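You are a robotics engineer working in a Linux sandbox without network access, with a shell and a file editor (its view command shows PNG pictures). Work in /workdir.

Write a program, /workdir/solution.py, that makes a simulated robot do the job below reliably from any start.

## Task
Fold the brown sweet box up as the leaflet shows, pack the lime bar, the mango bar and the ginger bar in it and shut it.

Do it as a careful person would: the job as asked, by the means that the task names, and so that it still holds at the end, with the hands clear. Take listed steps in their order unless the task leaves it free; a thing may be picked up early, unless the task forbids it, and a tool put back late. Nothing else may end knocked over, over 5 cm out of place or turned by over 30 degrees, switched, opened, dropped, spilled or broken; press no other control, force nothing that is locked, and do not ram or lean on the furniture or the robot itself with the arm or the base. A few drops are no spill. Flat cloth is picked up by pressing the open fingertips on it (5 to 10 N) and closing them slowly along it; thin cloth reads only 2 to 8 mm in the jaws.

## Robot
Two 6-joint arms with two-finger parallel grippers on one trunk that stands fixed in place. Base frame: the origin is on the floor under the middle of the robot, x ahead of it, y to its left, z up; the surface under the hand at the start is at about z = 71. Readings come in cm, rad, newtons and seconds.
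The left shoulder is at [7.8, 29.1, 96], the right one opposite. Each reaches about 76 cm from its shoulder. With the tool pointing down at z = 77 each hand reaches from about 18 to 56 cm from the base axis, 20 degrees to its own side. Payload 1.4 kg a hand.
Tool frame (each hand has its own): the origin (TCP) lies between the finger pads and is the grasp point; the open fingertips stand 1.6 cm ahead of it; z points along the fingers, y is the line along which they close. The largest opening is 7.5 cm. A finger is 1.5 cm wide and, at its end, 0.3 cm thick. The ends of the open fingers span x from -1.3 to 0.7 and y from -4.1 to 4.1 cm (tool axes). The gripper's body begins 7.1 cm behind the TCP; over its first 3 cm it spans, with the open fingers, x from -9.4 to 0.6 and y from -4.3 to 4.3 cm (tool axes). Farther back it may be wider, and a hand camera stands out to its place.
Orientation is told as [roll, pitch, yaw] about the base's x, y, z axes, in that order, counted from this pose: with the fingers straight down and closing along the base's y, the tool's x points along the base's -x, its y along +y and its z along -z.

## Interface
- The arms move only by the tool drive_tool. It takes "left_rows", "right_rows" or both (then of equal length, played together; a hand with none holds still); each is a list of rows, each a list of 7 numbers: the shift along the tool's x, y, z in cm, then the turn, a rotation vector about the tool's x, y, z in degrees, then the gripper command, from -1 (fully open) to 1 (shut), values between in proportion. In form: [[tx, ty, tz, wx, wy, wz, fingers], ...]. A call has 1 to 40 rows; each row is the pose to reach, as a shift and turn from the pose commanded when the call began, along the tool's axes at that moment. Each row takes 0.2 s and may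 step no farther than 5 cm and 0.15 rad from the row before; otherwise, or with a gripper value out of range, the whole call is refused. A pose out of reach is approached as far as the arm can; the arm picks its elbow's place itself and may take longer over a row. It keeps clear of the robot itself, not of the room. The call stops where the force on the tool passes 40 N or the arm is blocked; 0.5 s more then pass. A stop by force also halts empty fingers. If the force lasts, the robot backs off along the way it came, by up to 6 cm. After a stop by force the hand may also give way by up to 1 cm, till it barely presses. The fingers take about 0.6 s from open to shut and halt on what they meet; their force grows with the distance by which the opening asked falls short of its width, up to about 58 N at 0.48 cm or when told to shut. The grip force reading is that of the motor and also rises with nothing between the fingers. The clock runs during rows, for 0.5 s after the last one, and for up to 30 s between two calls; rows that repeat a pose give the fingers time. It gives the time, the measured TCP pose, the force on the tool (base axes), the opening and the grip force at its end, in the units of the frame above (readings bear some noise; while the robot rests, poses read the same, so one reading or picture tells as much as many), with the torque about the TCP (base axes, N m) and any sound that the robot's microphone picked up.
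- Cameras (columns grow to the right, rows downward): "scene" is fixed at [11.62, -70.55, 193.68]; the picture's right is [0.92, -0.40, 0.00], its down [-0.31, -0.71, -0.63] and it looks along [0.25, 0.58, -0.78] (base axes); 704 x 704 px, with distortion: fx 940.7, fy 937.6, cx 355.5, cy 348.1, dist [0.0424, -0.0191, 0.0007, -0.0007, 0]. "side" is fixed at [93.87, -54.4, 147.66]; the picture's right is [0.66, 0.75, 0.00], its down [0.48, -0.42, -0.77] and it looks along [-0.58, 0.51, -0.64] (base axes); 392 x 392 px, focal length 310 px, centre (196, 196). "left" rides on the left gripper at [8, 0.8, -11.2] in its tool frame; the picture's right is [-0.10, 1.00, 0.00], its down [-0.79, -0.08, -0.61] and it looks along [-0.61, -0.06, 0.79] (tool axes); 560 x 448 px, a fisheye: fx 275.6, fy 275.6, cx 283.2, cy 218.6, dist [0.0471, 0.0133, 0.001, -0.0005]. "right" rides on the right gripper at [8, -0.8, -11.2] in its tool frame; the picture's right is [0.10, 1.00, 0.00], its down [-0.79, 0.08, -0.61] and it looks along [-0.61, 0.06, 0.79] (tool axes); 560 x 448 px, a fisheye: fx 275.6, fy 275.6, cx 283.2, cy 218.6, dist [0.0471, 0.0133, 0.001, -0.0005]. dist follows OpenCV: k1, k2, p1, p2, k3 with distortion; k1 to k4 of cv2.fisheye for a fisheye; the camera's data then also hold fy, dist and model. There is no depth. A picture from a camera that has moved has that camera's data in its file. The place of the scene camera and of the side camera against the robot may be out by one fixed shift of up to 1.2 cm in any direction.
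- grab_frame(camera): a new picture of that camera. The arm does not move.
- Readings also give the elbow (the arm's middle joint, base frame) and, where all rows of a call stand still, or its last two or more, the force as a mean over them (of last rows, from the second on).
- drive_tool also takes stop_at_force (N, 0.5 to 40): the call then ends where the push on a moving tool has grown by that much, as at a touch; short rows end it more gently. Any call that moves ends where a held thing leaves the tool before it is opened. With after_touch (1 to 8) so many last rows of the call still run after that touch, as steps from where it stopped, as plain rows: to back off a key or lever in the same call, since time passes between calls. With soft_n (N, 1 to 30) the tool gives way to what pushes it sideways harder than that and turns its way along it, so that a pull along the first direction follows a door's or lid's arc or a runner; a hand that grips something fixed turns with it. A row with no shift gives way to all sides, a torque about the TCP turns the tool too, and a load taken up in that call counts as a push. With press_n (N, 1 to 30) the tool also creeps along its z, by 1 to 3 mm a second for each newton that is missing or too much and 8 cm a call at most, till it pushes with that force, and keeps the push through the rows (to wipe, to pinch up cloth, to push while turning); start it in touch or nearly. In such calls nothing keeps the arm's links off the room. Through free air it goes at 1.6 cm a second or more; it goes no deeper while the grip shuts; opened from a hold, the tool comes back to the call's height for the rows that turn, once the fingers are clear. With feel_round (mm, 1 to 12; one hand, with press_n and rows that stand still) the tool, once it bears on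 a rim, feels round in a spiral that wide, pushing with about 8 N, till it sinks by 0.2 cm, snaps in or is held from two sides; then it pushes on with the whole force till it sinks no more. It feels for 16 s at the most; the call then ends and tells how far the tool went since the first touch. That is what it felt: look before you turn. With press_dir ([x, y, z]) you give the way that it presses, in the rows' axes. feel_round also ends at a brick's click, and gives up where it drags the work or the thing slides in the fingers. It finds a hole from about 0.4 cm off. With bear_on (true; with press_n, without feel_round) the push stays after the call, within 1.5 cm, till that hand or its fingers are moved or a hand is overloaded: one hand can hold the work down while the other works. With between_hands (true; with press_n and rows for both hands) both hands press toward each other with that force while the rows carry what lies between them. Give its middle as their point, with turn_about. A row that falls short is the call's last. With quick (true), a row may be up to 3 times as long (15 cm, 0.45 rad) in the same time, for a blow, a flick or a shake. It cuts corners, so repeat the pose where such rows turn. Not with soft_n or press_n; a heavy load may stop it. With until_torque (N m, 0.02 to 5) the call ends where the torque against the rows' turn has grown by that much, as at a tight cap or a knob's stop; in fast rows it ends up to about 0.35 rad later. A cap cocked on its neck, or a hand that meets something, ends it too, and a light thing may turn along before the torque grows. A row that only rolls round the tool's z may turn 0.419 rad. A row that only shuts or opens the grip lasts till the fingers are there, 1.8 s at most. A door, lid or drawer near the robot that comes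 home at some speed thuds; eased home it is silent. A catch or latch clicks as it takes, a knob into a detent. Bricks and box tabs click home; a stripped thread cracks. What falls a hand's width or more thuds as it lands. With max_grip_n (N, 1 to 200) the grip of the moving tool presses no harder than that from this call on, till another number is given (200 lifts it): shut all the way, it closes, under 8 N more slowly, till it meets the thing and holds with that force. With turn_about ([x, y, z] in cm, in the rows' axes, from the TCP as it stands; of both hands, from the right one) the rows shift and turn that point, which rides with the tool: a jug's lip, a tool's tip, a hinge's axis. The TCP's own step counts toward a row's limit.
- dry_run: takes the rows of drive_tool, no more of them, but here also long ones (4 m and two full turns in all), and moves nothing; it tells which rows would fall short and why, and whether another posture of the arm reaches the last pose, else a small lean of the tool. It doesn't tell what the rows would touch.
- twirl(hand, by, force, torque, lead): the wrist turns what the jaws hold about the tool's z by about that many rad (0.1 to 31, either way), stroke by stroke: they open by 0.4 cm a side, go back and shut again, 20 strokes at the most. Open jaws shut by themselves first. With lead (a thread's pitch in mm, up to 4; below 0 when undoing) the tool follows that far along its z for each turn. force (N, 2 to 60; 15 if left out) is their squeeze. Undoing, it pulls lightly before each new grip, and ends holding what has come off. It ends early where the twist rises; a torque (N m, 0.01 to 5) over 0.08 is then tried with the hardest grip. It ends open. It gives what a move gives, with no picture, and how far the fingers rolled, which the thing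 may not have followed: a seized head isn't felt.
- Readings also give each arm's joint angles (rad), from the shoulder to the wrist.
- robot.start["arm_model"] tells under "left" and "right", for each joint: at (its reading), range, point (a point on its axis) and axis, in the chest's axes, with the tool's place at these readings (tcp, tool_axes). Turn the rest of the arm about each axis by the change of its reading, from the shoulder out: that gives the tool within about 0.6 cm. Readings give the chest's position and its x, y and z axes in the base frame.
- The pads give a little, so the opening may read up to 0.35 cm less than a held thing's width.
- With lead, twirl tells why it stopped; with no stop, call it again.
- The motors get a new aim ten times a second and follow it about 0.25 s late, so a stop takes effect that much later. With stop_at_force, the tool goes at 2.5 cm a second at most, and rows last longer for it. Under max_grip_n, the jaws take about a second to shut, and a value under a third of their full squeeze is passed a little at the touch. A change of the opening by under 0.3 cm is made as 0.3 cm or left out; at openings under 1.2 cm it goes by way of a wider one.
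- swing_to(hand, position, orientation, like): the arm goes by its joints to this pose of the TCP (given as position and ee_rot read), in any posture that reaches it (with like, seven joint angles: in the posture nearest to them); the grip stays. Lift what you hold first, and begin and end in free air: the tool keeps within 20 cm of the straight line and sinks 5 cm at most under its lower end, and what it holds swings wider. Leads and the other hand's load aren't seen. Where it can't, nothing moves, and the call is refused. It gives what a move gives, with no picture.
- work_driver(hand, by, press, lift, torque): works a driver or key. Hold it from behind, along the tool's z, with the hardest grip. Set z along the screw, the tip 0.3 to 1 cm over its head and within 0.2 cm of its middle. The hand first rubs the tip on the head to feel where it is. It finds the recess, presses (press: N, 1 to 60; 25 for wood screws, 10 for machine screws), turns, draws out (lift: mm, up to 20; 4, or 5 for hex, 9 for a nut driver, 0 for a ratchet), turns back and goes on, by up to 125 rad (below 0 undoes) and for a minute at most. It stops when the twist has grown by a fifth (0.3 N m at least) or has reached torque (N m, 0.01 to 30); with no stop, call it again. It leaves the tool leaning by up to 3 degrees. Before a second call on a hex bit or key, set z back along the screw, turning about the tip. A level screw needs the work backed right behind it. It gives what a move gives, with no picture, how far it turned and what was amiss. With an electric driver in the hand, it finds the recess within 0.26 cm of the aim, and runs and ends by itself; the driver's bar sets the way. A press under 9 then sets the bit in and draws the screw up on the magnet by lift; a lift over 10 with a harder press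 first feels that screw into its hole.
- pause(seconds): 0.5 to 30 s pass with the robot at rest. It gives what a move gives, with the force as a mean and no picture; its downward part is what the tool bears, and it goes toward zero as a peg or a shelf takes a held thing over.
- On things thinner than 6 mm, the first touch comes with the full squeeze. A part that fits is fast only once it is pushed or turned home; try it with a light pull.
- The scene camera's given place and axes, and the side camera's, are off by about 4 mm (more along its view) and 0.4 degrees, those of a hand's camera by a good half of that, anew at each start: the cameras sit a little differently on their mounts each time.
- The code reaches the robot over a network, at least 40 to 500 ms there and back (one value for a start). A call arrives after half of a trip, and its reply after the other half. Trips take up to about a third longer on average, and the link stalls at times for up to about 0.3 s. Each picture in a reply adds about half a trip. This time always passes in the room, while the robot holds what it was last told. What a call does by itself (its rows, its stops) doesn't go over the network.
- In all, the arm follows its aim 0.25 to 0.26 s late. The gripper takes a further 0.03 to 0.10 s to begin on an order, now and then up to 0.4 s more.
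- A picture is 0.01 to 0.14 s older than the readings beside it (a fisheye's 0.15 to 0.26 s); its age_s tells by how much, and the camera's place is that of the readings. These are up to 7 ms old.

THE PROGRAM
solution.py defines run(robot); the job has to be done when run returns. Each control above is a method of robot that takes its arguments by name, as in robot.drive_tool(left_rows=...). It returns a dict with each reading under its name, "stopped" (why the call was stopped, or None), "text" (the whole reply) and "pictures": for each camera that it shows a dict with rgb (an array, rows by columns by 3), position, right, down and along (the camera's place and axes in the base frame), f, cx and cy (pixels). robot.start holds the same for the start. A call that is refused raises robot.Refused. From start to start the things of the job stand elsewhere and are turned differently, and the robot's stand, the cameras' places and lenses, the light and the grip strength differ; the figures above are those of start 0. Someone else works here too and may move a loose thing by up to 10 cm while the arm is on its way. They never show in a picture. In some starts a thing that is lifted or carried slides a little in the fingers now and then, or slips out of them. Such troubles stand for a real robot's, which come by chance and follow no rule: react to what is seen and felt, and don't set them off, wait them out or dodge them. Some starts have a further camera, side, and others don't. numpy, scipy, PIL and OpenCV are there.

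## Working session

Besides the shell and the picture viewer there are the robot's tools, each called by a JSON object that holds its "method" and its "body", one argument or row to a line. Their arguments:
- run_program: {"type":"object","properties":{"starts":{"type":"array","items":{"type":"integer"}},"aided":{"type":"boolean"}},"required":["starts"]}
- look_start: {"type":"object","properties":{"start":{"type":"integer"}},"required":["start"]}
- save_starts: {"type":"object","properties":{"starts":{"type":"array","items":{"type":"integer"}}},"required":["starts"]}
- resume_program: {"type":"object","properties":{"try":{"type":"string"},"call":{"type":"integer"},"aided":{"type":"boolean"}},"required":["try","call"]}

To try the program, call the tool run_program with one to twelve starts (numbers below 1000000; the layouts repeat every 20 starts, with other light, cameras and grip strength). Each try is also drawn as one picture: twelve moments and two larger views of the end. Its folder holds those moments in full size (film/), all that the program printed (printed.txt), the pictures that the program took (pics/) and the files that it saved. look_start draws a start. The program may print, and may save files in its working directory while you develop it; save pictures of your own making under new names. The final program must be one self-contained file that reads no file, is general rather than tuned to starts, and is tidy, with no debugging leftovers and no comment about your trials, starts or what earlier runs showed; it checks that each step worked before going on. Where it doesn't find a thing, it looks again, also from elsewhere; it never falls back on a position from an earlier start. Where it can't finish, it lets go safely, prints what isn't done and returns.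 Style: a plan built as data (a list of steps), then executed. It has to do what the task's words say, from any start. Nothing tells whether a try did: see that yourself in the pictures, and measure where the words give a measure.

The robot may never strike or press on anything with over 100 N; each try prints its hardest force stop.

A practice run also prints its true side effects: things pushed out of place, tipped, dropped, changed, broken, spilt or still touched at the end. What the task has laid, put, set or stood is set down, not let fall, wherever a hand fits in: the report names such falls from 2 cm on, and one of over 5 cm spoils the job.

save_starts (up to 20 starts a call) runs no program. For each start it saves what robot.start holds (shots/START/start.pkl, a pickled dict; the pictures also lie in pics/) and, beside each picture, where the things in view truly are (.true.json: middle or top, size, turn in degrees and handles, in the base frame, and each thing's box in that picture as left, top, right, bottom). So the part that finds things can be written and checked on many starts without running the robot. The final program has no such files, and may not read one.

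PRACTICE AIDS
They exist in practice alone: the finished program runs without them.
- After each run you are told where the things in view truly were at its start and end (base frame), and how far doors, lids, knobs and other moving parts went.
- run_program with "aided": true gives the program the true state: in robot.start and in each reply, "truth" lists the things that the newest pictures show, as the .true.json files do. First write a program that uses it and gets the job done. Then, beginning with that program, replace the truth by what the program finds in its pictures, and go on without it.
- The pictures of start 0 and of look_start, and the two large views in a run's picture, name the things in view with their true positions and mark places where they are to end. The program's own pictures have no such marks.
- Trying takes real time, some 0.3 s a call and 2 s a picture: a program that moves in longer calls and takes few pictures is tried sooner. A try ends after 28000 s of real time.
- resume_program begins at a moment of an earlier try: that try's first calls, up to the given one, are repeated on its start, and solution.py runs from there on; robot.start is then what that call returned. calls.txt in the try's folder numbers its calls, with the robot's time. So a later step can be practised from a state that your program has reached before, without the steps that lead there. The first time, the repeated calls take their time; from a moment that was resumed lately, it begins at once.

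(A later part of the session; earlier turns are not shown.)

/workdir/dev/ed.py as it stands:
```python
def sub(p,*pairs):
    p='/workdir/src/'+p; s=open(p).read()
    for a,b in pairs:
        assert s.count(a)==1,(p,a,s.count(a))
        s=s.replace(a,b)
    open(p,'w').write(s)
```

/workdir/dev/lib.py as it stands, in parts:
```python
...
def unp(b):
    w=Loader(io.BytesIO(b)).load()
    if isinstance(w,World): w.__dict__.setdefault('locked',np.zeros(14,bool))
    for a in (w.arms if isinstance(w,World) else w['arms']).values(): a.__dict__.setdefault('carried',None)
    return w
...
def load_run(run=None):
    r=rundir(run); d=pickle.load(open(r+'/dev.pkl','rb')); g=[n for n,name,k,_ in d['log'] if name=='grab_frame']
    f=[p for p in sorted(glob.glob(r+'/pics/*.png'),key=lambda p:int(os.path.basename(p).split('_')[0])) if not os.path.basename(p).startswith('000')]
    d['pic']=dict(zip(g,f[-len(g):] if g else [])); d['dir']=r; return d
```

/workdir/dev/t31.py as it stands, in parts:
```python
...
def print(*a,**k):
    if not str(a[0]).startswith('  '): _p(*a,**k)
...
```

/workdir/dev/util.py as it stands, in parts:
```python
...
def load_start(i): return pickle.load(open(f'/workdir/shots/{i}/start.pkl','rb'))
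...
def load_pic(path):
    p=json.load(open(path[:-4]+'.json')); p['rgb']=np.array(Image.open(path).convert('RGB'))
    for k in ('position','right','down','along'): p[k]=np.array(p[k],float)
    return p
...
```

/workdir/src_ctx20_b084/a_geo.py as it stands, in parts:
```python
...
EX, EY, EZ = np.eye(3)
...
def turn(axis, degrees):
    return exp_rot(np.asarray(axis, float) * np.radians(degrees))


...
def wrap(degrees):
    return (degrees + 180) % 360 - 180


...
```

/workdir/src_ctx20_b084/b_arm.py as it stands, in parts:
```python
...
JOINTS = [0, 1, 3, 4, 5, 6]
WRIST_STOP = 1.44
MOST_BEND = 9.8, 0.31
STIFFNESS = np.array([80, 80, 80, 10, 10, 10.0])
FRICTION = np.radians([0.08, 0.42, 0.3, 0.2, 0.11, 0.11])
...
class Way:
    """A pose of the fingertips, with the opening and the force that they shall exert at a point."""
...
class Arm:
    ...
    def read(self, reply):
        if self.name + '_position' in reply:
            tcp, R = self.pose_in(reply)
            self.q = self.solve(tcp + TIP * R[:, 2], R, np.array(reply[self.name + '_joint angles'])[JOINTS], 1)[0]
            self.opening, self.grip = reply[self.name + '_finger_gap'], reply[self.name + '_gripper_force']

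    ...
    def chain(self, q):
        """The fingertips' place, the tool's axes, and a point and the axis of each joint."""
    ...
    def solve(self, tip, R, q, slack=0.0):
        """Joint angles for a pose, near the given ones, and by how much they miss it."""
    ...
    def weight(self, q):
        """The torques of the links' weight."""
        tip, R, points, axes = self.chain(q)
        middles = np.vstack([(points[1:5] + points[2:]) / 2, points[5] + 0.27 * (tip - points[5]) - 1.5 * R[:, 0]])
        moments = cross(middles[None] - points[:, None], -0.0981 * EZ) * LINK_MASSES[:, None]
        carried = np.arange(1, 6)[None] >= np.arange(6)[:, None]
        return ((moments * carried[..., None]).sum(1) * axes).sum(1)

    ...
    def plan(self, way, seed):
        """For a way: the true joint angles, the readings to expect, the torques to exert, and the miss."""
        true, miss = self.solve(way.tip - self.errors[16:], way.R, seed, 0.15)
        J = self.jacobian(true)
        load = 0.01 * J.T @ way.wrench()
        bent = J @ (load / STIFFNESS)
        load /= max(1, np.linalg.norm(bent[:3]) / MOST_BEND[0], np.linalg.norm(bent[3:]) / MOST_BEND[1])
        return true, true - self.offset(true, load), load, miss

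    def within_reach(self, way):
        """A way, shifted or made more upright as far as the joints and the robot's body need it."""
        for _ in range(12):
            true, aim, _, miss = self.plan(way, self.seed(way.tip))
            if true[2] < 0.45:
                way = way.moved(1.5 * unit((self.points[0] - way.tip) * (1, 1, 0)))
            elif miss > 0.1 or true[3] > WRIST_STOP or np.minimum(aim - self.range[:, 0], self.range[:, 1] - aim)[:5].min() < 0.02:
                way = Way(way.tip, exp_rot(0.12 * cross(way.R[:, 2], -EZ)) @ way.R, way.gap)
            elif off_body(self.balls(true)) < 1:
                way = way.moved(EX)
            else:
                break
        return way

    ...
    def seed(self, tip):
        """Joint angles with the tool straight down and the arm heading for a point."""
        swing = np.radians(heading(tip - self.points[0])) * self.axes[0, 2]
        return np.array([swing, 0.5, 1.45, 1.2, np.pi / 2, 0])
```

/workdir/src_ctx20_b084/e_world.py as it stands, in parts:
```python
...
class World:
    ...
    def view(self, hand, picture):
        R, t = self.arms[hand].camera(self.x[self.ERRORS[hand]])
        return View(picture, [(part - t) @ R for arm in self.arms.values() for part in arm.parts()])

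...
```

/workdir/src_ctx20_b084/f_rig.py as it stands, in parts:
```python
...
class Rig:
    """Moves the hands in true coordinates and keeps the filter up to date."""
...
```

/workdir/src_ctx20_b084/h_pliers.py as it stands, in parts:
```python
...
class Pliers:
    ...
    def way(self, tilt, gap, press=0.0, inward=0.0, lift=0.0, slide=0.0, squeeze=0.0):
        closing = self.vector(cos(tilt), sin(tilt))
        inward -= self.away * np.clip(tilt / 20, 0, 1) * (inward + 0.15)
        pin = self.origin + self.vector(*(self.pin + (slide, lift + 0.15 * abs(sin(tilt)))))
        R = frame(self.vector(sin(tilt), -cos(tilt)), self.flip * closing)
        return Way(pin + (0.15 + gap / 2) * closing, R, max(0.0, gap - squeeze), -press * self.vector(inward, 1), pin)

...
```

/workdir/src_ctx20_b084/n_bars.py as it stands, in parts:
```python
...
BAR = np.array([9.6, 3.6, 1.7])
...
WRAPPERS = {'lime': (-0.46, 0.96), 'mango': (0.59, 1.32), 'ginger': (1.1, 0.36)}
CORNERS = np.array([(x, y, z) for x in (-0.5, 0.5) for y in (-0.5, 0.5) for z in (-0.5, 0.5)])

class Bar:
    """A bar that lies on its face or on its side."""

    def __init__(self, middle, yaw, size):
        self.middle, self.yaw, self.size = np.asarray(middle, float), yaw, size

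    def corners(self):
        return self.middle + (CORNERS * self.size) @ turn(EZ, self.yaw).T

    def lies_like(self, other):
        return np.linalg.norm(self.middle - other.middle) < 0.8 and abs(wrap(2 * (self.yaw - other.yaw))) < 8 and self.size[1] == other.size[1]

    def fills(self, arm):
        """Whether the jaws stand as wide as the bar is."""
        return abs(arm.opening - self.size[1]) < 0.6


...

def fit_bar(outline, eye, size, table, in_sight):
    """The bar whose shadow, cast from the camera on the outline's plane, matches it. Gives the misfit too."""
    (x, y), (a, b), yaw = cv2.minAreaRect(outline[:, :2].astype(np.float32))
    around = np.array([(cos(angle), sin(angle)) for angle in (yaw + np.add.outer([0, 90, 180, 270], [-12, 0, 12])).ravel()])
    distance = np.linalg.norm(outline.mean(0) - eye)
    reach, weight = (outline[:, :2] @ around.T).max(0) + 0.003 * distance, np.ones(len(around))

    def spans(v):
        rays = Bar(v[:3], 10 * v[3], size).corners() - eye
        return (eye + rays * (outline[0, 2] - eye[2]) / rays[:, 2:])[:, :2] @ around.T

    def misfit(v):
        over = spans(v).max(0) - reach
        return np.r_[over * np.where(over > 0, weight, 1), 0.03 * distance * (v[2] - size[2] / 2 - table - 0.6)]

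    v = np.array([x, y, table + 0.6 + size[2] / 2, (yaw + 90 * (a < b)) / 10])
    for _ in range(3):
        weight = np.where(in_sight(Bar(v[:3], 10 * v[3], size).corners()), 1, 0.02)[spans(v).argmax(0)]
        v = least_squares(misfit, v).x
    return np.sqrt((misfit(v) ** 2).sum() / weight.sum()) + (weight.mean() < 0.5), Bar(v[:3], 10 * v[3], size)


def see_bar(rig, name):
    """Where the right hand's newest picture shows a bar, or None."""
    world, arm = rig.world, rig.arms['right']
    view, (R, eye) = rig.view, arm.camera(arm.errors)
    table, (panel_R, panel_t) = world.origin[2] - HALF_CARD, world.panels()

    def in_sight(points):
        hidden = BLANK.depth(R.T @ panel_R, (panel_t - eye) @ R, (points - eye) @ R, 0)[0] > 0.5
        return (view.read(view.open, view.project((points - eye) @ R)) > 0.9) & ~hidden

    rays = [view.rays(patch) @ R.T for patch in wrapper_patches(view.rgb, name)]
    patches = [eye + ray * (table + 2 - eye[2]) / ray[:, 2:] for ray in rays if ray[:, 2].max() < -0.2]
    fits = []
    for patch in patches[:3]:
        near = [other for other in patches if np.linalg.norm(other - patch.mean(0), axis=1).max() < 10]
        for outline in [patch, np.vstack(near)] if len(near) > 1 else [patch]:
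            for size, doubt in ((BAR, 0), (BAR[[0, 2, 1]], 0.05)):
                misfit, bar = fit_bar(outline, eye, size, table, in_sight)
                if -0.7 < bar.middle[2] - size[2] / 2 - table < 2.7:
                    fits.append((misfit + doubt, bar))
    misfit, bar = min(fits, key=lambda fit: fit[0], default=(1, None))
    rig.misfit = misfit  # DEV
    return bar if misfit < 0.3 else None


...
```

View /workdir/v/a.png

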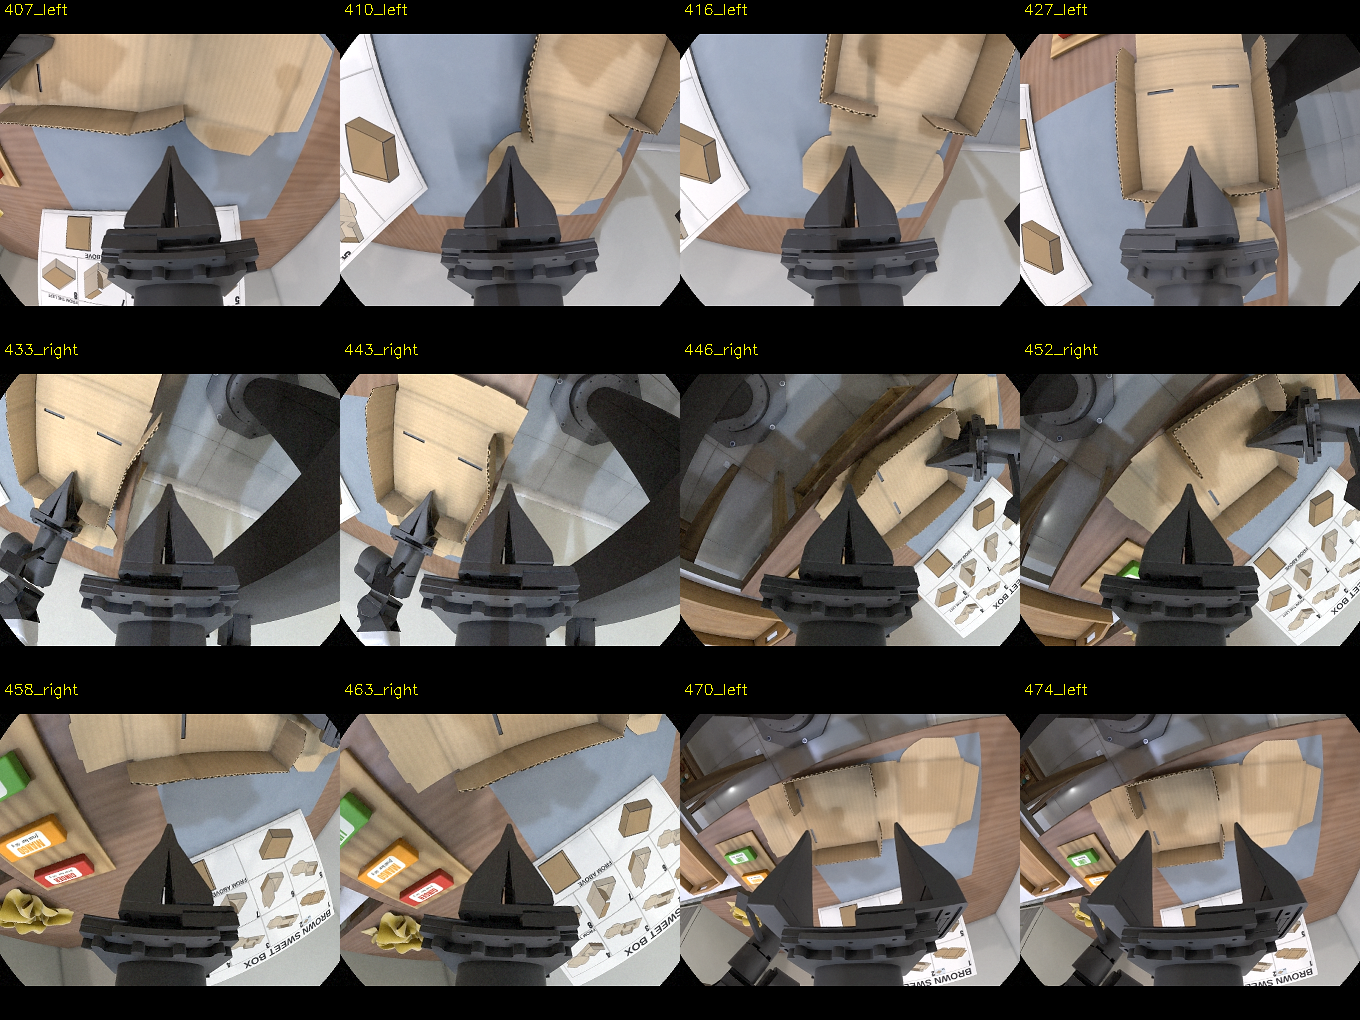

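```bash
cd /workdir && cat > dev/t61.py <<'EOF'
exec(open('/workdir/dev/lib.py').read())
rig=Rig(types.SimpleNamespace(start=load_start(0)))
arm=rig.arms['right']
for q3 in np.arange(0.0,0.6,0.05):
    q=np.array([0.54,1.38+(0.27-q3)*0.5,q3,1.19+(0.27-q3)*0.5,1.49,1.17])
    tip,R,pts,_=arm.chain(q)
    w=arm.within_reach(Way(tip+2.5*EZ,R,0))
    print(round(q3,2),'wrist dist',np.linalg.norm(pts[3]-pts[1]).round(3),'up',w.tip,'from here',arm.plan(w,q)[0],round(arm.plan(w,q)[3],2),'from seed',round(arm.plan(w,arm.seed(w.tip))[3],2))
EOF
python3 dev/t61.py; grep -n "moved([0-9.]* \* EZ)" src/*.py | cut -c1-170
```

```text
0.0 wrist dist 51.246 up [51.98  3.83 82.67] from here [ 0.54  1.58 -0.12  1.51  1.49  1.17] 4.74 from seed 0.0
0.05 wrist dist 51.384 up [52.09  3.9  82.72] from here [ 0.54  1.56 -0.12  1.49  1.49  1.17] 3.38 from seed 0.0
0.1 wrist dist 51.491 up [52.18  3.95 82.77] from here [ 0.54  1.55 -0.12  1.47  1.49  1.17] 2.37 from seed 0.0
0.15 wrist dist 51.565 up [52.24  3.98 82.81] from here [ 0.54  1.54 -0.12  1.46  1.49  1.17] 1.69 from seed 0.0
0.2 wrist dist 51.607 up [52.27  4.   82.85] from here [ 0.54  1.53 -0.12  1.46  1.49  1.17] 1.31 from seed 0.0
0.25 wrist dist 51.617 up [52.27  4.   82.88] from here [0.54 1.15 0.63 1.06 1.49 1.17] 0.0 from seed 0.0
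0.3 wrist dist 51.595 up [52.25  3.99 82.91] from here [0.54 1.15 0.63 1.06 1.49 1.17] 0.0 from seed 0.0
0.35 wrist dist 51.54 up [52.2   3.96 82.93] from here [0.54 1.14 0.64 1.05 1.49 1.17] 0.0 from seed 0.0
0.4 wrist dist 51.454 up [52.12  3.91 82.94] from here [0.54 1.13 0.66 1.05 1.49 1.17] 0.0 from seed 0.0
0.45 wrist dist 51.335 up [52.02  3.85 82.95] from here [0.54 1.12 0.68 1.04 1.49 1.17] 0.0 from seed 0.0
0.5 wrist dist 51.184 up [51.88  3.77 82.95] from here [0.54 1.11 0.7  1.02 1.49 1.17] 0.0 from seed 0.0
0.55 wrist dist 51.001 up [51.73  3.67 82.95] from here [0.54 1.1  0.73 1.01 1.49 1.17] 0.0 from seed 0.0
src/f_rig.py:186:        self.move(hand, [here.moved(0.3 * EZ)], speed=1.5, rest=0)
src/j_slide.py:12:        return [[way.moved(8 * EZ), way.moved(EZ), way.moved(-0.3 * EZ), way.moved(force=-10 * EZ)]]
src/k_ears.py:18:                ways = [way.moved(7 * EZ), way.moved(EZ), way.moved(-0.3 * EZ), way.moved(force=-force / 2 * EZ),
src/k_ears.py:67:    return [first.moved(6 * EZ), first], push, back + [back[-1].moved(6 * EZ)], goal
src/l_front.py:169:        return [first.moved(5.5 * EZ), first], up, [behind(*step) for step in roll]
src/l_front.py:209:    aside = rig.guide('left', [way.moved(0.7 * EZ)], 2, speed=0.8) * (1, 1, 0)
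src/l_front.py:240:    rig.move('right', [rig.arms['right'].within_reach(here.moved(7 * EZ))], speed=1.5)
src/n_bars.py:125:                    options.append(([grasp, grasp.moved(7 * EZ)], -0.015 * aslant - 0.002 * abs(tilt - 24), grasp))
src/n_bars.py:127:        rig.travel('right', grasp.moved(6 * EZ), over=8)
src/n_bars.py:135:    rig.move('right', [grasp.moved(2 * EZ), grasp], speed=1.5, rest=2, max_grip_n=5)
src/n_bars.py:150:        options.append(([laid, laid.moved(5.6 * EZ)], -0.002 * tilt, laid))
```

```bash
cd /workdir && python3 dev/sheet.py 084_start57 right -i=-22:-6 -s 330 -r 60
```

```text
16
```

View /workdir/v/a.png

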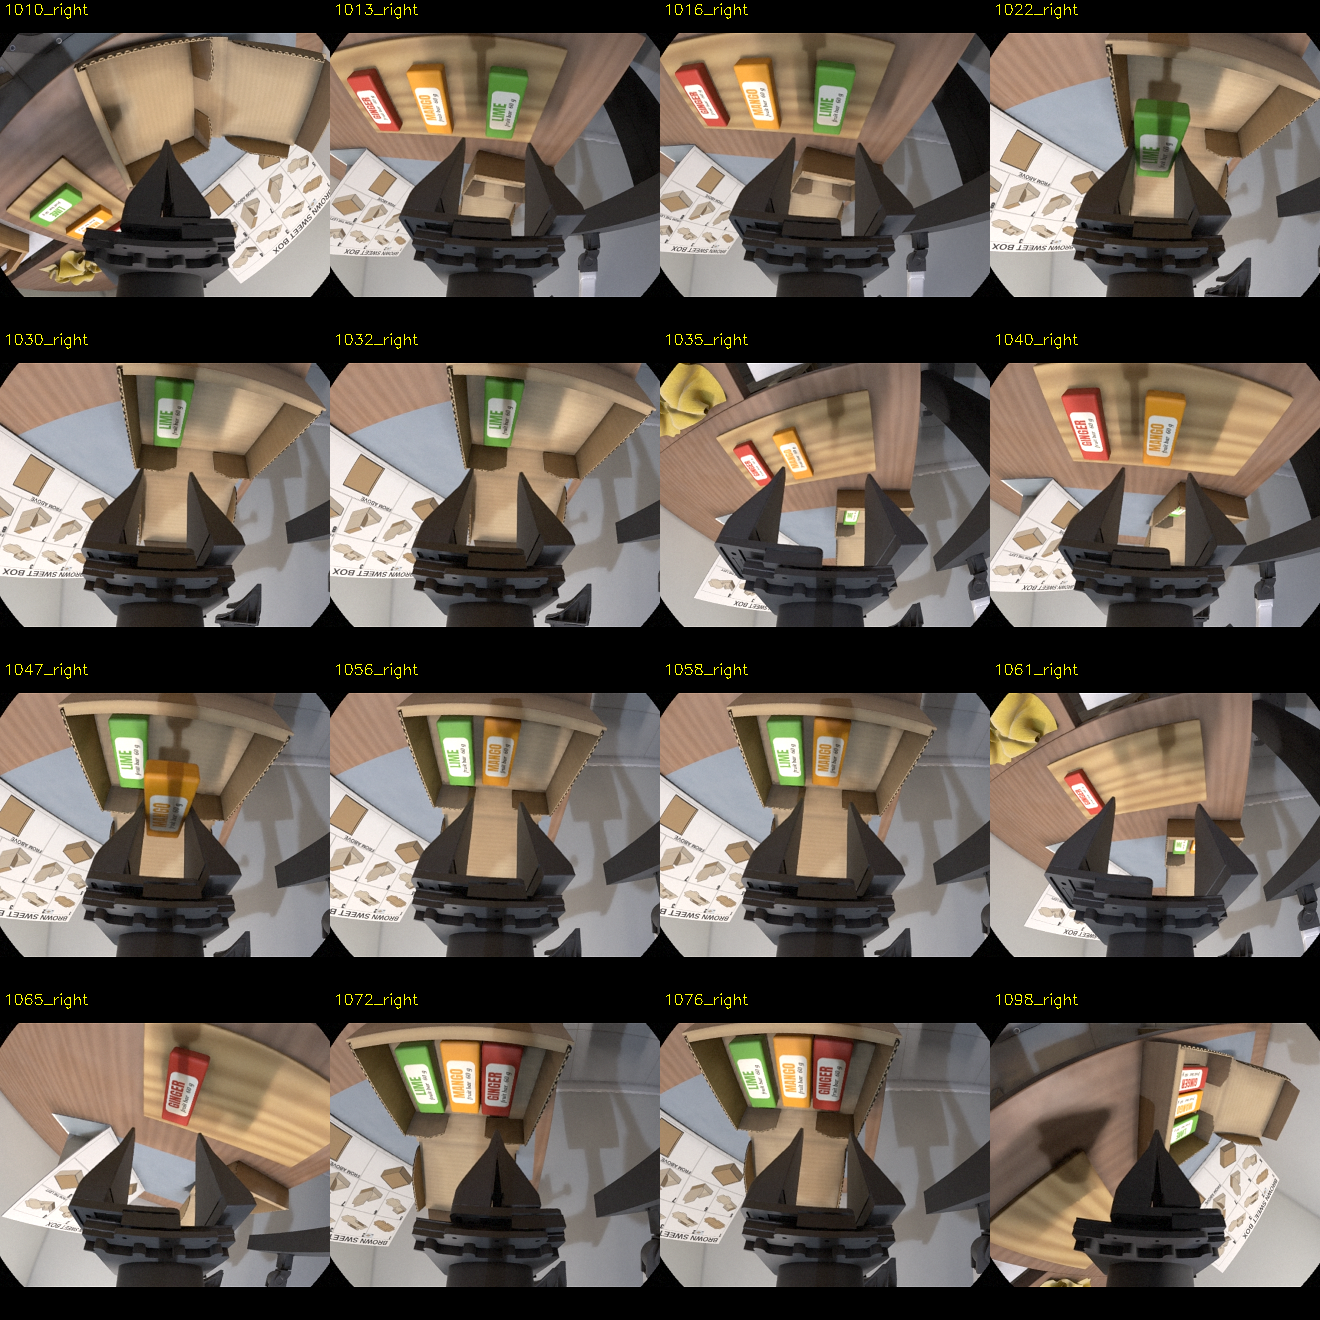

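```bash
cd /workdir/dev && cat > /tmp/e1.py <<'EOF'
from ed import sub
sub('b_arm.py',
("WRIST_STOP = 1.44\n","WRIST_STOP = 1.44\nLEAST_ELBOW = 0.45\n"),
("""        true, miss = self.solve(way.tip - self.errors[16:], way.R, seed, 0.15)
""","""        seed = np.r_[seed[:2], max(seed[2], LEAST_ELBOW), seed[3:]]
        true, miss = self.solve(way.tip - self.errors[16:], way.R, seed, 0.15)
"""),
("if true[2] < 0.45:","if true[2] < LEAST_ELBOW:"))
sub('n_bars.py',
('''    """A bar that lies on its face or on its side."""

    def __init__(self, middle, yaw, size):
        self.middle, self.yaw, self.size = np.asarray(middle, float), yaw, size

    def corners(self):
        return self.middle + (CORNERS * self.size) @ turn(EZ, self.yaw).T

    def lies_like(self, other):
        return np.linalg.norm(self.middle - other.middle) < 0.8 and abs(wrap(2 * (self.yaw - other.yaw))) < 8 and self.size[1] == other.size[1]
''','''    """A bar that lies on its face or on its side, or leans on something with one end."""

    def __init__(self, middle, yaw, size, pitch=0.0):
        self.middle, self.yaw, self.size, self.pitch = np.asarray(middle, float), yaw, size, pitch

    def corners(self):
        return self.middle + (CORNERS * self.size) @ (turn(EZ, self.yaw) @ turn(EY, -self.pitch)).T

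    def bottom(self):
        return self.corners()[:, 2].min()

    def droop(self):
        """How much lower it reaches than it would if it were level."""
        return (self.middle[2] - self.size[2] / 2 - self.bottom()) * EZ

    def lies_like(self, other):
        turned = abs(wrap(2 * (self.yaw - other.yaw))) / 2
        return np.linalg.norm(self.middle - other.middle) < 0.8 and turned < 4 and self.size[1] == other.size[1]
'''),
('''def fit_bar(outline, eye, size, table, in_sight):
    """The bar whose shadow, cast from the camera on the outline's plane, matches it. Gives the misfit too."""
''','''def fit_bar(outline, eye, size, pitch, table, in_sight):
    """The bar whose shadow, cast from the camera on the outline's plane, matches it. Gives the misfit too.

    With a pitch of 0 it is kept level; any other is a first guess.
    """
'''),
('''    def spans(v):
        rays = Bar(v[:3], 10 * v[3], size).corners() - eye
''','''    def bar(v):
        return Bar(v[:3], 10 * v[3], size, *(10 * v[4:]))

    def spans(v):
        rays = bar(v).corners() - eye
'''),
("0.03 * distance * (v[2] - size[2] / 2 - table - 0.6)]","0.03 * distance * (bar(v).bottom() - table - 0.6)]"),
('''    v = np.array([x, y, table + 0.6 + size[2] / 2, (yaw + 90 * (a < b)) / 10])
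''','''    v = np.r_[x, y, table + 0.6 + size[2] / 2, (yaw + 90 * (a < b)) / 10, [pitch / 10] if pitch else []]
'''),
("in_sight(Bar(v[:3], 10 * v[3], size).corners())","in_sight(bar(v).corners())"),
("+ (weight.mean() < 0.5), Bar(v[:3], 10 * v[3], size)","+ (weight.mean() < 0.5), bar(v)"),
)
EOF
PYTHONPATH=. python3 /tmp/e1.py && cd .. && grep -n "def turn" -A6 src/a_geo.py && grep -n "def leaning" -A6 src/a_geo.py && ls dev/t*.py | tr '\n' ' ' && grep -l "see_bar" dev/*.py && cat dev/x3.py && cat dev/mk.py
```

```text
48:def turn(axis, degrees):
49-    return exp_rot(np.asarray(axis, float) * np.radians(degrees))
50-
51-
52-def sin(degrees):
53-    return np.sin(np.radians(degrees))
54-
75:def leaning(azimuth, tilt, roll):
76-    """Tool axes with the fingers tilted from straight down toward an azimuth, then rolled."""
77-    return turn(EZ, azimuth) @ turn(EY, -tilt) @ DOWN @ turn(EZ, roll)
dev/t1.py dev/t10.py dev/t11.py dev/t12.py dev/t13.py dev/t14.py dev/t15.py dev/t16.py dev/t17.py dev/t18.py dev/t19.py dev/t2.py dev/t20.py dev/t21.py dev/t22.py dev/t23.py dev/t24.py dev/t25.py dev/t26.py dev/t27.py dev/t28.py dev/t29.py dev/t3.py dev/t30.py dev/t31.py dev/t32.py dev/t33.py dev/t34.py dev/t35.py dev/t36.py dev/t37.py dev/t38.py dev/t4.py dev/t40.py dev/t41.py dev/t42.py dev/t43.py dev/t44.py dev/t45.py dev/t46.py dev/t47.py dev/t48.py dev/t49.py dev/t5.py dev/t50.py dev/t51.py dev/t52.py dev/t53.py dev/t54.py dev/t6.py dev/t60.py dev/t61.py dev/t7.py dev/t8.py dev/t9.py dev/tr.py dev/tt.py dev/t25.py
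dev/t26.py
dev/t41.py
dev/t48.py
NAMES='find side side2 iw far far2 surv lbe rbe lfe rfe up lift raise nudge roll rwing lwing flap liftlid back lime mango ginger shut'.split()
assert len(NAMES)==len(PLAN)
def main(rig):
    for k in range(NAMES.index(FROM) if FROM else 0,len(PLAN)):
        snap(rig,NAMES[k])
        if NAMES[k]==UNTIL: return
        if not carry_out(rig,PLAN[k],PLAN[k-1]): print('GAVE UP at',NAMES[k]); return
    clear_hands(rig); snap(rig,'done')
#!/usr/bin/env python3
"""mk.py exp.py [RUNprefix:stepname ...] ; env LIMIT UNTIL"""
import sys,glob,pickle,base64,zlib,os,py_compile
os.chdir('/workdir')
s=''.join(open(f).read() for f in sorted(glob.glob('src/*.py')))
states=[]
for a in sys.argv[2:]:
    run,step=a.split(':')
    for f in glob.glob(f'runs/{run}/dev.pkl') or sorted(glob.glob(f'runs/{run}*/dev.pkl')):
        for n,(name,blob,key) in pickle.load(open(f,'rb'))['snaps'].items():
            if name==step: states.append((n,name,key,base64.b64encode(zlib.compress(blob)).decode())); print(f.split('/')[1],n,name)
s+='UNTIL=%r\n'%os.environ.get('UNTIL')
s+=f'STATES={states!r}\n'+open('dev/harness.py').read()+open(sys.argv[1]).read()+'\n'+open('dev/guard.py').read().replace('LIMIT_S',os.environ.get('LIMIT','600'))
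open('solution.py','w').write(s); py_compile.compile('solution.py',doraise=True)
```

```bash
cd /workdir/dev && cat > /tmp/e2.py <<'EOF'
from ed import sub
sub('n_bars.py',
("CORNERS = np.array(","# The ways that a bar may lie: its size along, across and upward, a guess at its pitch, and how unlikely that is.\nPOSTURES = ((BAR, 0, 0), (BAR[[0, 2, 1]], 0, 0.05), (BAR, 35, 0.1), (BAR, -35, 0.1))\nCORNERS = np.array("),
('''            for size, doubt in ((BAR, 0), (BAR[[0, 2, 1]], 0.05)):
                misfit, bar = fit_bar(outline, eye, size, table, in_sight)
                if -0.7 < bar.middle[2] - size[2] / 2 - table < 2.7:
                    fits.append((misfit + doubt, bar))
''','''            for size, pitch, doubt in POSTURES:
                misfit, bar = fit_bar(outline, eye, size, pitch, table, in_sight)
                if -0.7 < bar.bottom() - table < 2.7 and (pitch == 0 or 12 < abs(bar.pitch) < 70):
                    fits.append((misfit + doubt, bar))
    rig.fits = fits  # DEV
'''))
EOF
PYTHONPATH=. python3 /tmp/e2.py; cat t48.py; cat harness.py
```

```text
"""bench of see_bar with and without white balance"""
exec(open('/workdir/dev/lib.py').read())
import types
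for run_ in sys.argv[1:]:
    d=load_run(run_); S={s[0]:n for n,s in d['snaps'].items()}
    res={0:[],1:[]}
    for L in d['looks']:
        n=L[0]
        if not S['lime']<=n<=S['shut'] or L[1]!='right': continue
        name='lime' if n<=S['mango'] else 'mango' if n<=S['ginger'] else 'ginger'
        p=load_pic(d['pic'][n]); w=unp(L[2]); v=w.view('right',p); new=v.rgb
        t=[t for t in L[3] if name+' bar' == t['name']]
        for k,rgb in enumerate((cv2.GaussianBlur(p['rgb'].astype(np.float32),(0,0),0.6),new)):
            v.rgb=rgb; rig=types.SimpleNamespace(world=w,arms=w.arms,view=v); b=see_bar(rig,name)
            res[k].append('  --  ' if b is None else f"{np.linalg.norm((b.middle-t[0]['centre'])[:2]):.1f}/{rig.misfit*100:02.0f}" if t else ' ?    ')
    print(run_); [print('  ',' '.join(res[k])) for k in res]


# ================= dev harness
import pickle, base64, time, zlib
np.set_printoptions(precision=2, suppress=True, linewidth=170)
class Proxy:
    def __init__(s, robot, n0):
        s.tried = -99; s.r, s.n, s.log, s.start, s.Refused, s.truth = robot, n0, [], robot.start, robot.Refused, robot.start.get('truth')
    def __getattr__(s, name):
        f = getattr(s.r, name)
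        def call(**k):
            r = f(**k); s.n += 1; s.t = r.get('time_s')
            if r.get('truth'): s.truth = r['truth']
            s.log.append((s.n, name, k, {a: b for a, b in r.items() if a not in ('pictures', 'text')}))
            odd = [f'{a}={str(r[a])[:90]}' for a in r if not a.startswith(('left_', 'right_', 'chest')) and a not in ('stopped', 'text', 'time_s', 'truth', 'pictures', 'taken') and 'allow' not in a and 'stop' not in a and 'head' not in a]
            if r.get('stopped') or odd: print(f'   #{s.n}', (r.get('stopped') or '').replace('; the commanded pose is now the measured one', '').replace('stopped in ', 'STOP '), *odd)
            return r
        return call
def short(n): return ''.join(w[0] for w in n.split()) if ' ' in n else n
def truth_of(rig): return {t['name'].replace('brown sweet box', '').strip(): t for t in rig.robot.truth or []}
LOOKS = []
_update = World.update
def _upd(self, hand, picture):
    rig = RIG[0]; rob = rig.robot
    LOOKS.append((rob.n, hand, pickle.dumps(self), rob.truth))
    _fit = World.fit; got = []
    def fit(s, h, v): got.append(_fit(s, h, v)); return got[-1]
    World.fit = fit
    try: ok = _update(self, hand, picture)
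    finally: World.fit = _fit
    f, moved = got[-1]; T = truth_of(rig); b = T.get(''); out = []
    for n in BLANK.names[1:]:
        a, t = self.angle(n), T.get(n, {}).get('now')
        if abs(a) > 2 or (t and abs(t) > 2):
            if VERBOSE or self.doubt(n) > 4 or (t is not None and abs(t - a) > 3.5) or abs(a - LAST.get(n, 0)) > 3:
                out.append(f"{short(n)} {a:.0f}" + (f"~{self.doubt(n):.0f}" if self.doubt(n) > 2 else '') + (f"/{t:.0f}" if t is not None else ''))
        LAST[n] = a
    e = '' if not b else f" err({self.x[0]-b['centre'][0]:.1f} {self.x[1]-b['centre'][1]:.1f} {self.x[2]-b['centre'][2]:.1f} {self.yaw-b['yaw']:.0f} t{b.get('tilt')})"
    print(f"  #{rob.n} {hand[0]} {'' if ok else 'NOT SEEN '}{'WIDE ' if moved else ''}{f.share:.2f}/{f.seen:.0f} box {self.x[0]:.1f} {self.x[1]:.1f} {self.yaw:.0f}{e}", *out)
    return ok
World.update = _upd
RIG, LAST, VERBOSE, SNAPS = [None], {}, False, {}
def snap(rig, name):
    r = rig.take(rig.robot.pause(seconds=0.5)); rob = rig.robot; rig.robot = None; rig.view = None; rig.place = None
    SNAPS[rob.n] = (name, pickle.dumps(rig.__dict__), [r['time_s'], *r['left_position'], *r['right_position']]); rig.robot = rob
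    print(f'== {name} @{rob.n} t={r["time_s"]}')
    finish()
FROM = None
def begin(robot):
    global FROM
    r = robot.start
    if r.get('time_s', 0) > 0.1:
        key = np.array([r['time_s'], *r['left_position'], *r['right_position']])
        n, FROM, k, blob = min(STATES, key=lambda s: np.abs(key - s[2]).sum()); print('resumed', FROM, n, 'mismatch', np.abs(key - k).max().round(2))
        rig = Rig.__new__(Rig); rig.__dict__.update(Loader(io.BytesIO(zlib.decompress(base64.b64decode(blob)))).load()); rig.robot = Proxy(robot, n)
        rig.__dict__.setdefault('holds', {}); rig.__dict__.setdefault('packed', []); rig.__dict__.setdefault('clicks', 0); rig.world.__dict__.setdefault('locked', np.zeros(14, bool))
        for a in rig.arms.values(): a.__dict__.setdefault('adrift', False); a.__dict__.setdefault('carried', None)
    else: rig = Rig(Proxy(robot, 0))
    RIG[0] = rig; return rig
import io, sys, types
class Loader(pickle.Unpickler):
    def find_class(s, m, n): return globals()[n] if n in ('Arm', 'World', 'Way', 'Rig') else super().find_class(m, n)
_m = types.ModuleType('boxdev'); sys.modules['boxdev'] = _m
for _c in (Arm, World, Way, Rig): _c.__module__ = 'boxdev'; setattr(_m, _c.__name__, _c)
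def finish():
    pickle.dump(dict(log=RIG[0].robot.log, looks=LOOKS, snaps=SNAPS, moves=MOVES), open('dev.pkl', 'wb'))
MOVES = []
_move = Rig.move
def _mv(self, hand, ways, *a, **k):
    arm = self.arms[hand]; q0, c0 = arm.q.copy(), arm.command.copy(); r = _move(self, hand, ways, *a, **k)
    MOVES.append(dict(n=self.robot.n, hand=hand, q0=q0, c0=c0, q=arm.q.copy(), c=arm.command.copy(), aim=arm.aim.copy(), load=arm.load.copy(), g=arm.weight(arm.q), ok=r)); return r
Rig.move = _mv
def where(rig, hand, tag=''):
    tip, R = rig.arms[hand].pose(); w = rig.world; a = rig.arms[hand]
    print(f'    {tag} {hand[0]} tip', w.local(tip), 'z', R[:, 2] @ w.axes, 'dq', np.degrees(a.q - a.aim).round(1), 'gap', a.opening)
def run(robot):
    import contextlib, traceback
    with open('out.txt', 'w', buffering=1) as f, contextlib.redirect_stdout(f):
        rig = begin(robot)
        try: main(rig)
        except Exception: traceback.print_exc(limit=-3, file=f)
        finally: finish()
def peek(rig, hand, *panels):
    T = truth_of(rig)
    if any(p not in T for p in panels) and rig.robot.truth and getattr(rig.robot, 'tried', -99) < rig.robot.n - 12: rig.picture(hand); rig.robot.tried = rig.robot.n; T = truth_of(rig)
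    print(f'    #{rig.robot.n} true', {short(n): t['now'] for n, t in T.items() if abs(t.get('now', 0)) > 1.5 and (n in panels or abs(t['now'] - rig.world.angle(n)) > 4)})
def tell(rig,hand,panel,tag=''):
    T=truth_of(rig); a=rig.arms[hand]; tip,R=a.pose(); w=rig.world; i=BLANK.index[panel]
    out=w.axes@BLANK.out[i]; o=w.at(*BLANK.pivot[i]); c=R[:,1]*np.sign(R[:,1]@out)
    inner,outer=tip-c*a.opening/2-o,tip+c*a.opening/2-o
    r=[l for l in rig.robot.log if hand+'_gripper_force' in l[3]][-1][3]
    print(f"   #{rig.robot.n} {np.round(tag,2) if not isinstance(tag,str) else tag} tilt {np.degrees(np.arcsin(c[2])):.1f} in {inner@out:.2f} gap {a.opening:.2f} G {r[hand+'_gripper_force']} a {T.get(panel,{}).get('now')}")
```

```bash
cd /workdir && cat > dev/t62.py <<'EOF'
"""leaning bar in 084_start52, replayed through the filter"""
exec(open('/workdir/dev/lib.py').read())
rig=Rig(types.SimpleNamespace(start=load_start(12))); w=rig.world; arm=rig.arms['right']
ANG={'left side':89.5,'right side':89.5,'left front ear':89.5,'right front ear':89.5,'left back ear':85.5,'right back ear':85.2,'front wall':89.5,'wall top':84,'inner wall':95,'back wall':42.4,'lid':0,'left lid wing':96.5,'right lid wing':93.7,'lid flap':63.4}
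w.x[:3]=42.7,11.5,73.15
import inspect
print(inspect.getsource(World)[:10] if 0 else '')
EOF
sed -n 1,200p src/e_world.py
```

```text
# ---------------------------------------------------------------- what is known of the box and the arms

class World:
    """A Kalman filter over the box's place (x, y, z, yaw), its creases and the errors of both arms."""

    CREASES = slice(4, 18)
    ERRORS = {'left': slice(18, 37), 'right': slice(37, 56)}

    def __init__(self, arms):
        self.arms = arms
        self.x = np.r_[46, 14, 72.5, 0, np.zeros(14), arms['left'].errors, arms['right'].errors]
        self.P = np.diag(np.r_[10, 10, 1, 0.5, [0.004] * 14, Arm.SPREAD, Arm.SPREAD] ** 2)
        self.placed, self.locked = False, np.zeros(14, bool)

    @property
    def origin(self):
        return self.x[:3]

    @property
    def yaw(self):
        return np.degrees(self.x[3])

    @property
    def axes(self):
        return turn(EZ, self.yaw)

    def at(self, x, y, z):
        return self.origin + self.axes @ (x, y, z)

    def local(self, point):
        return (point - self.origin) @ self.axes

    def angle(self, panel):
        return np.degrees(self.x[3 + BLANK.index[panel]])

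    def doubt(self, panel):
        k = 3 + BLANK.index[panel]
        return np.degrees(np.sqrt(self.P[k, k]))

    def beyond(self, panel, angle):
        """Whether a crease is known to stand at an angle at least."""
        return self.angle(panel) >= angle and self.doubt(panel) < 6

    def panels(self, changed=()):
        angles = np.r_[0, np.degrees(self.x[self.CREASES])]
        for panel, angle in dict(changed).items():
            angles[BLANK.index[panel]] = angle
        return BLANK.fold(self.axes, self.origin, angles)

    def spot(self, panel, out, along=0.0, changed=()):
        """A point in a panel, counted from the middle of its crease, with the way out there and the inner normal."""
        i = BLANK.index[panel]
        R, t = (part[i] for part in self.panels(changed))
        return R @ (BLANK.pivot[i] + out * BLANK.out[i] + along * BLANK.axis[i]) + t, R @ BLANK.out[i], R[:, 2]

    def rims(self, without=()):
        """Points on the edges of the panels that stand up from the table."""
        R, t = self.panels()
        points = np.einsum('nij,nj->ni', R[BLANK.owner], BLANK.points) + t[BLANK.owner]
        return points[(points[:, 2] > self.origin[2] + 1) & ~np.isin(BLANK.owner, [BLANK.index[name] for name in without])]

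    def top(self):
        """The height of the box's highest corner."""
        return max((outline @ R.T + t)[:, 2].max() for outline, R, t in zip(BLANK.outline, *self.panels()))

    def reset(self, k, value, spread):
        self.x[k] = value
        self.P[k, :] = self.P[:, k] = 0
        self.P[k, k] = spread ** 2

    def expect(self, panel, angle, spread):
        self.reset(3 + BLANK.index[panel], np.radians(angle), np.radians(spread))

    def assume(self, case, spread):
        for panel, angle in case.items():
            self.expect(panel, angle, spread)

    def lock(self, panel, angle):
        self.expect(panel, angle, 0.7)
        self.locked[BLANK.index[panel] - 1] = True

    def stir(self, shift=0.3, yaw=1.5, creases=1.0):
        """Allows for what a touch may have done to the box."""
        folded = (np.abs(self.x[self.CREASES]) > 0.1) & ~self.locked
        spread = np.r_[shift, shift, 0.01, np.radians(yaw), np.radians(np.where(folded, creases, 0.1))]
        self.P[:18, :18] += np.diag(spread ** 2)

    def seen_from(self, hand, x):
        """The box's axes, origin and creases in the axes of a hand's camera."""
        R, t = self.arms[hand].camera(x[self.ERRORS[hand]])
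        return R.T @ exp_rot(EZ * x[3]), R.T @ (x[:3] - t), np.r_[0, np.degrees(x[self.CREASES])]

    @staticmethod
    def between(a, b):
        return np.r_[(b[1] - a[1]) @ a[0], log_rot(a[0].T @ b[0]), np.radians(b[2] - a[2])[1:]]

    def linear(self, hand, x):
        """What a camera should see, how that depends on the state, and what no state explains."""
        seen, H = self.seen_from(hand, x), np.zeros((20, len(x)))
        H[6:, self.CREASES] = np.eye(14)
        for k in np.r_[0:4, self.ERRORS[hand]]:
            H[:, k] = self.between(seen, self.seen_from(hand, x + 1e-5 * (np.arange(len(x)) == k))) / 1e-5
        tips = (np.array([0, 0, 14.0]) - seen[1]) @ seen[0]
        lever = np.eye(20)
        lever[:3, 3:6] = cross(tips, np.eye(3)).T
        noise = lever @ np.diag(np.r_[[0.06] * 3, [0.003] * 3, [0.008] * 14] ** 2) @ lever.T
        return seen, H, noise

    def fit_near(self, hand, view):
        seen, H, noise = self.linear(hand, self.x)
        return Fit(view, *seen, H @ self.P @ H.T + 4 * noise).solve()

    def fit(self, hand, view):
        """Finds the box in a view, near where it should be or else far round there."""
        best = self.fit_near(hand, view) if self.placed else None
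        if best is not None and best.share > 0.72:
            return best, False
        seen, H, noise = self.linear(hand, self.x)
        P = self.P.copy()
        P[:4, :] = P[:, :4] = 0
        P[:4, :4] = np.diag(np.array([0.8, 0.8, 1.0 if not self.placed else 0.15, 0.05]) ** 2)
        spread = H @ P @ H.T + 9 * noise
        guess = Fit(view, *seen, spread)
        fits = [Fit(view, *guess.state(np.r_[x, np.zeros(14)]), spread).solve() for x in guess.places()]
        found = max(fits, key=lambda fit: fit.merit)
        if best is None:
            return found, True
        apart = np.linalg.norm(self.between(best.state(), found.state())[:6] * (1, 1, 1, 10, 10, 10))
        return (found, True) if found.merit > best.merit + (4 if apart > 1 else 12) else (best, False)

    def mend(self, hand, view):
        """Takes a flap to stand at another angle where that explains a view better than a shift of the box does."""
        near = self.fit_near(hand, view)
        strays = near.strays(name for name in FLAPS if near.share > 0.45 and not self.locked[BLANK.index[name] - 1])
        if strays:
            share, known = self.fit(hand, view)[0].share, (self.x.copy(), self.P.copy())
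            self.assume(strays, 7)
            print('    STRAYS', strays, round(near.share, 2), round(share, 2), round(self.fit_near(hand, view).share, 2))  # DEV
            if self.fit_near(hand, view).share < share:
                self.x, self.P = known

    def view(self, hand, picture):
        R, t = self.arms[hand].camera(self.x[self.ERRORS[hand]])
        return View(picture, [(part - t) @ R for arm in self.arms.values() for part in arm.parts()])

    def update(self, hand, view):
        """Learns from a view. Tells whether the box was seen in it."""
        if self.placed:
            self.mend(hand, view)
        fit, moved = self.fit(hand, view)
        if fit.share < (0.62 if moved else 0.5) or fit.seen < 25 or moved and fit.merit < 30:
            return False
        if moved:
            for k, spread in ((0, 10), (1, 10), (3, 0.5)):
                self.reset(k, self.x[k], spread)
        x, prior = self.x.copy(), np.linalg.inv(self.P)
        for _ in range(4 if moved else 2):
            seen, H, noise = self.linear(hand, x)
            information = np.linalg.solve(np.eye(20) + fit.information @ noise, fit.information)
            P = np.linalg.inv(prior + H.T @ information @ H)
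            x = x + P @ (H.T @ information @ self.between(seen, fit.state()) + prior @ (self.x - x))
        self.x, self.P, self.placed = x, (P + P.T) / 2, True
        for name, arm in self.arms.items():
            arm.errors = x[self.ERRORS[name]].copy()
        return True
```

```bash
cd /workdir && cat > dev/t63.py <<'EOF'
"""bench of see_bar: false leaning fits"""
exec(open('/workdir/dev/lib.py').read())
for r in sorted(glob.glob(f'/workdir/runs/{sys.argv[1]}*')):
    run_=os.path.basename(r)
    d=load_run(run_); S={s[0]:n for n,s in d['snaps'].items()}
    if 'shut' not in S or 'lime' not in S: continue
    res=[]
    for L in d['looks']:
        n=L[0]
        if not S['lime']<=n<=S['shut'] or L[1]!='right': continue
        name='lime' if n<=S['mango'] else 'mango' if n<=S['ginger'] else 'ginger'
        p=load_pic(d['pic'][n]); w=unp(L[2]); v=w.view('right',p)
        t=[t for t in L[3] if name+' bar' == t['name']]
        rig=types.SimpleNamespace(world=w,arms=w.arms,view=v); t0=time.time(); b=see_bar(rig,name)
        fl=min([m for m,x in rig.fits if x.pitch==0],default=9); pi=min([m for m,x in rig.fits if x.pitch!=0],default=9)
        res.append('--' if b is None else (f"{np.linalg.norm((b.middle-t[0]['centre'])[:2]):.1f}" if t else '?')+f"/{fl*100:02.0f}/{pi*100:02.0f}"+(f"P{b.pitch:.0f}(z{t[0]['centre'][2]})" if b.pitch else ''))
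    print(run_,' '.join(res),f'{time.time()-t0:.1f}s',flush=True)
EOF
timeout 500 python3 dev/t63.py 081
```

```text
081_start20 1.4/09/900 0.6/05/900 0.6/05/900 -- 0.7/10/900 -- 0.7/11/29 0.7/07/900 -- 0.7/08/900 -- 1.0/08/53 1.1/06/900 -- 0.6/12/900 0.1s
081_start23 1.1/14/900 0.1/07/900 0.1/06/900 -- 0.5/09/900 -- 0.1/09/30 0.0/05/900 -- 0.2/12/900 -- 0.4/12/900 0.2/06/900 -- 0.1/10/900 0.1s
081_start24 0.7/10/900 0.5/07/900 0.4/06/900 -- 0.4/09/900 -- 0.3/13/23 0.4/08/900 -- 0.3/08/900 -- 0.4/10/47 0.3/09/900 0.6/08/900 0.6/09/900 -- 0.6/12/900 0.1s
081_start26 1.0/10/900 0.3/06/900 0.2/06/900 -- 0.8/07/900 -- 0.4/10/22 0.3/08/900 -- 0.8/08/900 -- 0.2/12/900 0.2/07/900 -- 0.3/08/900 0.0s
081_start28 1.0/08/900 0.7/08/900 0.7/07/900 -- 0.7/09/900 -- 0.6/14/30 0.6/08/900 -- 0.8/08/900 -- 0.3/09/46 0.5/07/900 -- 0.5/08/900 0.1s
081_start29 0.6/11/900 0.6/08/900 0.8/05/900 -- 0.5/08/900 -- 0.4/15/119 0.5/09/900 -- 0.7/18/900 -- 0.3/16/900 0.4/08/900 0.6/08/900 0.7/07/900 -- 0.7/10/900 0.1s
081_start31 1.0/07/900 0.9/09/900 0.8/07/900 -- 0.8/11/900 -- 0.7/14/28 0.7/10/900 -- 0.9/09/900 -- 0.4/13/900 0.9/10/900 0.8/08/900 -- 0.7/11/900 0.1s
081_start33 1.5/09/900 0.6/05/900 0.6/07/900 -- 0.6/07/900 -- 0.8/12/122 0.8/07/900 -- 0.7/08/900 -- 1.0/17/900 1.0/07/900 0.7/08/900 0.7/06/900 -- 0.4/08/900 0.0s
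081_start36 1.3/11/900 0.4/08/900 0.3/06/900 -- 0.5/08/900 -- 0.6/15/900 0.2/09/900 0.3/08/900 0.3/07/900 0.4/08/900 -- 0.5/13/900 -- 0.4/13/900 0.4/08/900 0.4/08/900 0.3/08/900 0.4/08/900 0.3/08/900 -- 0.4/11/900 0.0s
081_start39 1.1/13/900 0.4/07/900 0.3/05/900 -- 0.6/08/900 -- 0.6/09/31 0.5/08/900 -- 0.7/08/900 -- 0.7/10/900 0.6/06/900 -- 0.0/10/900 0.1s
```

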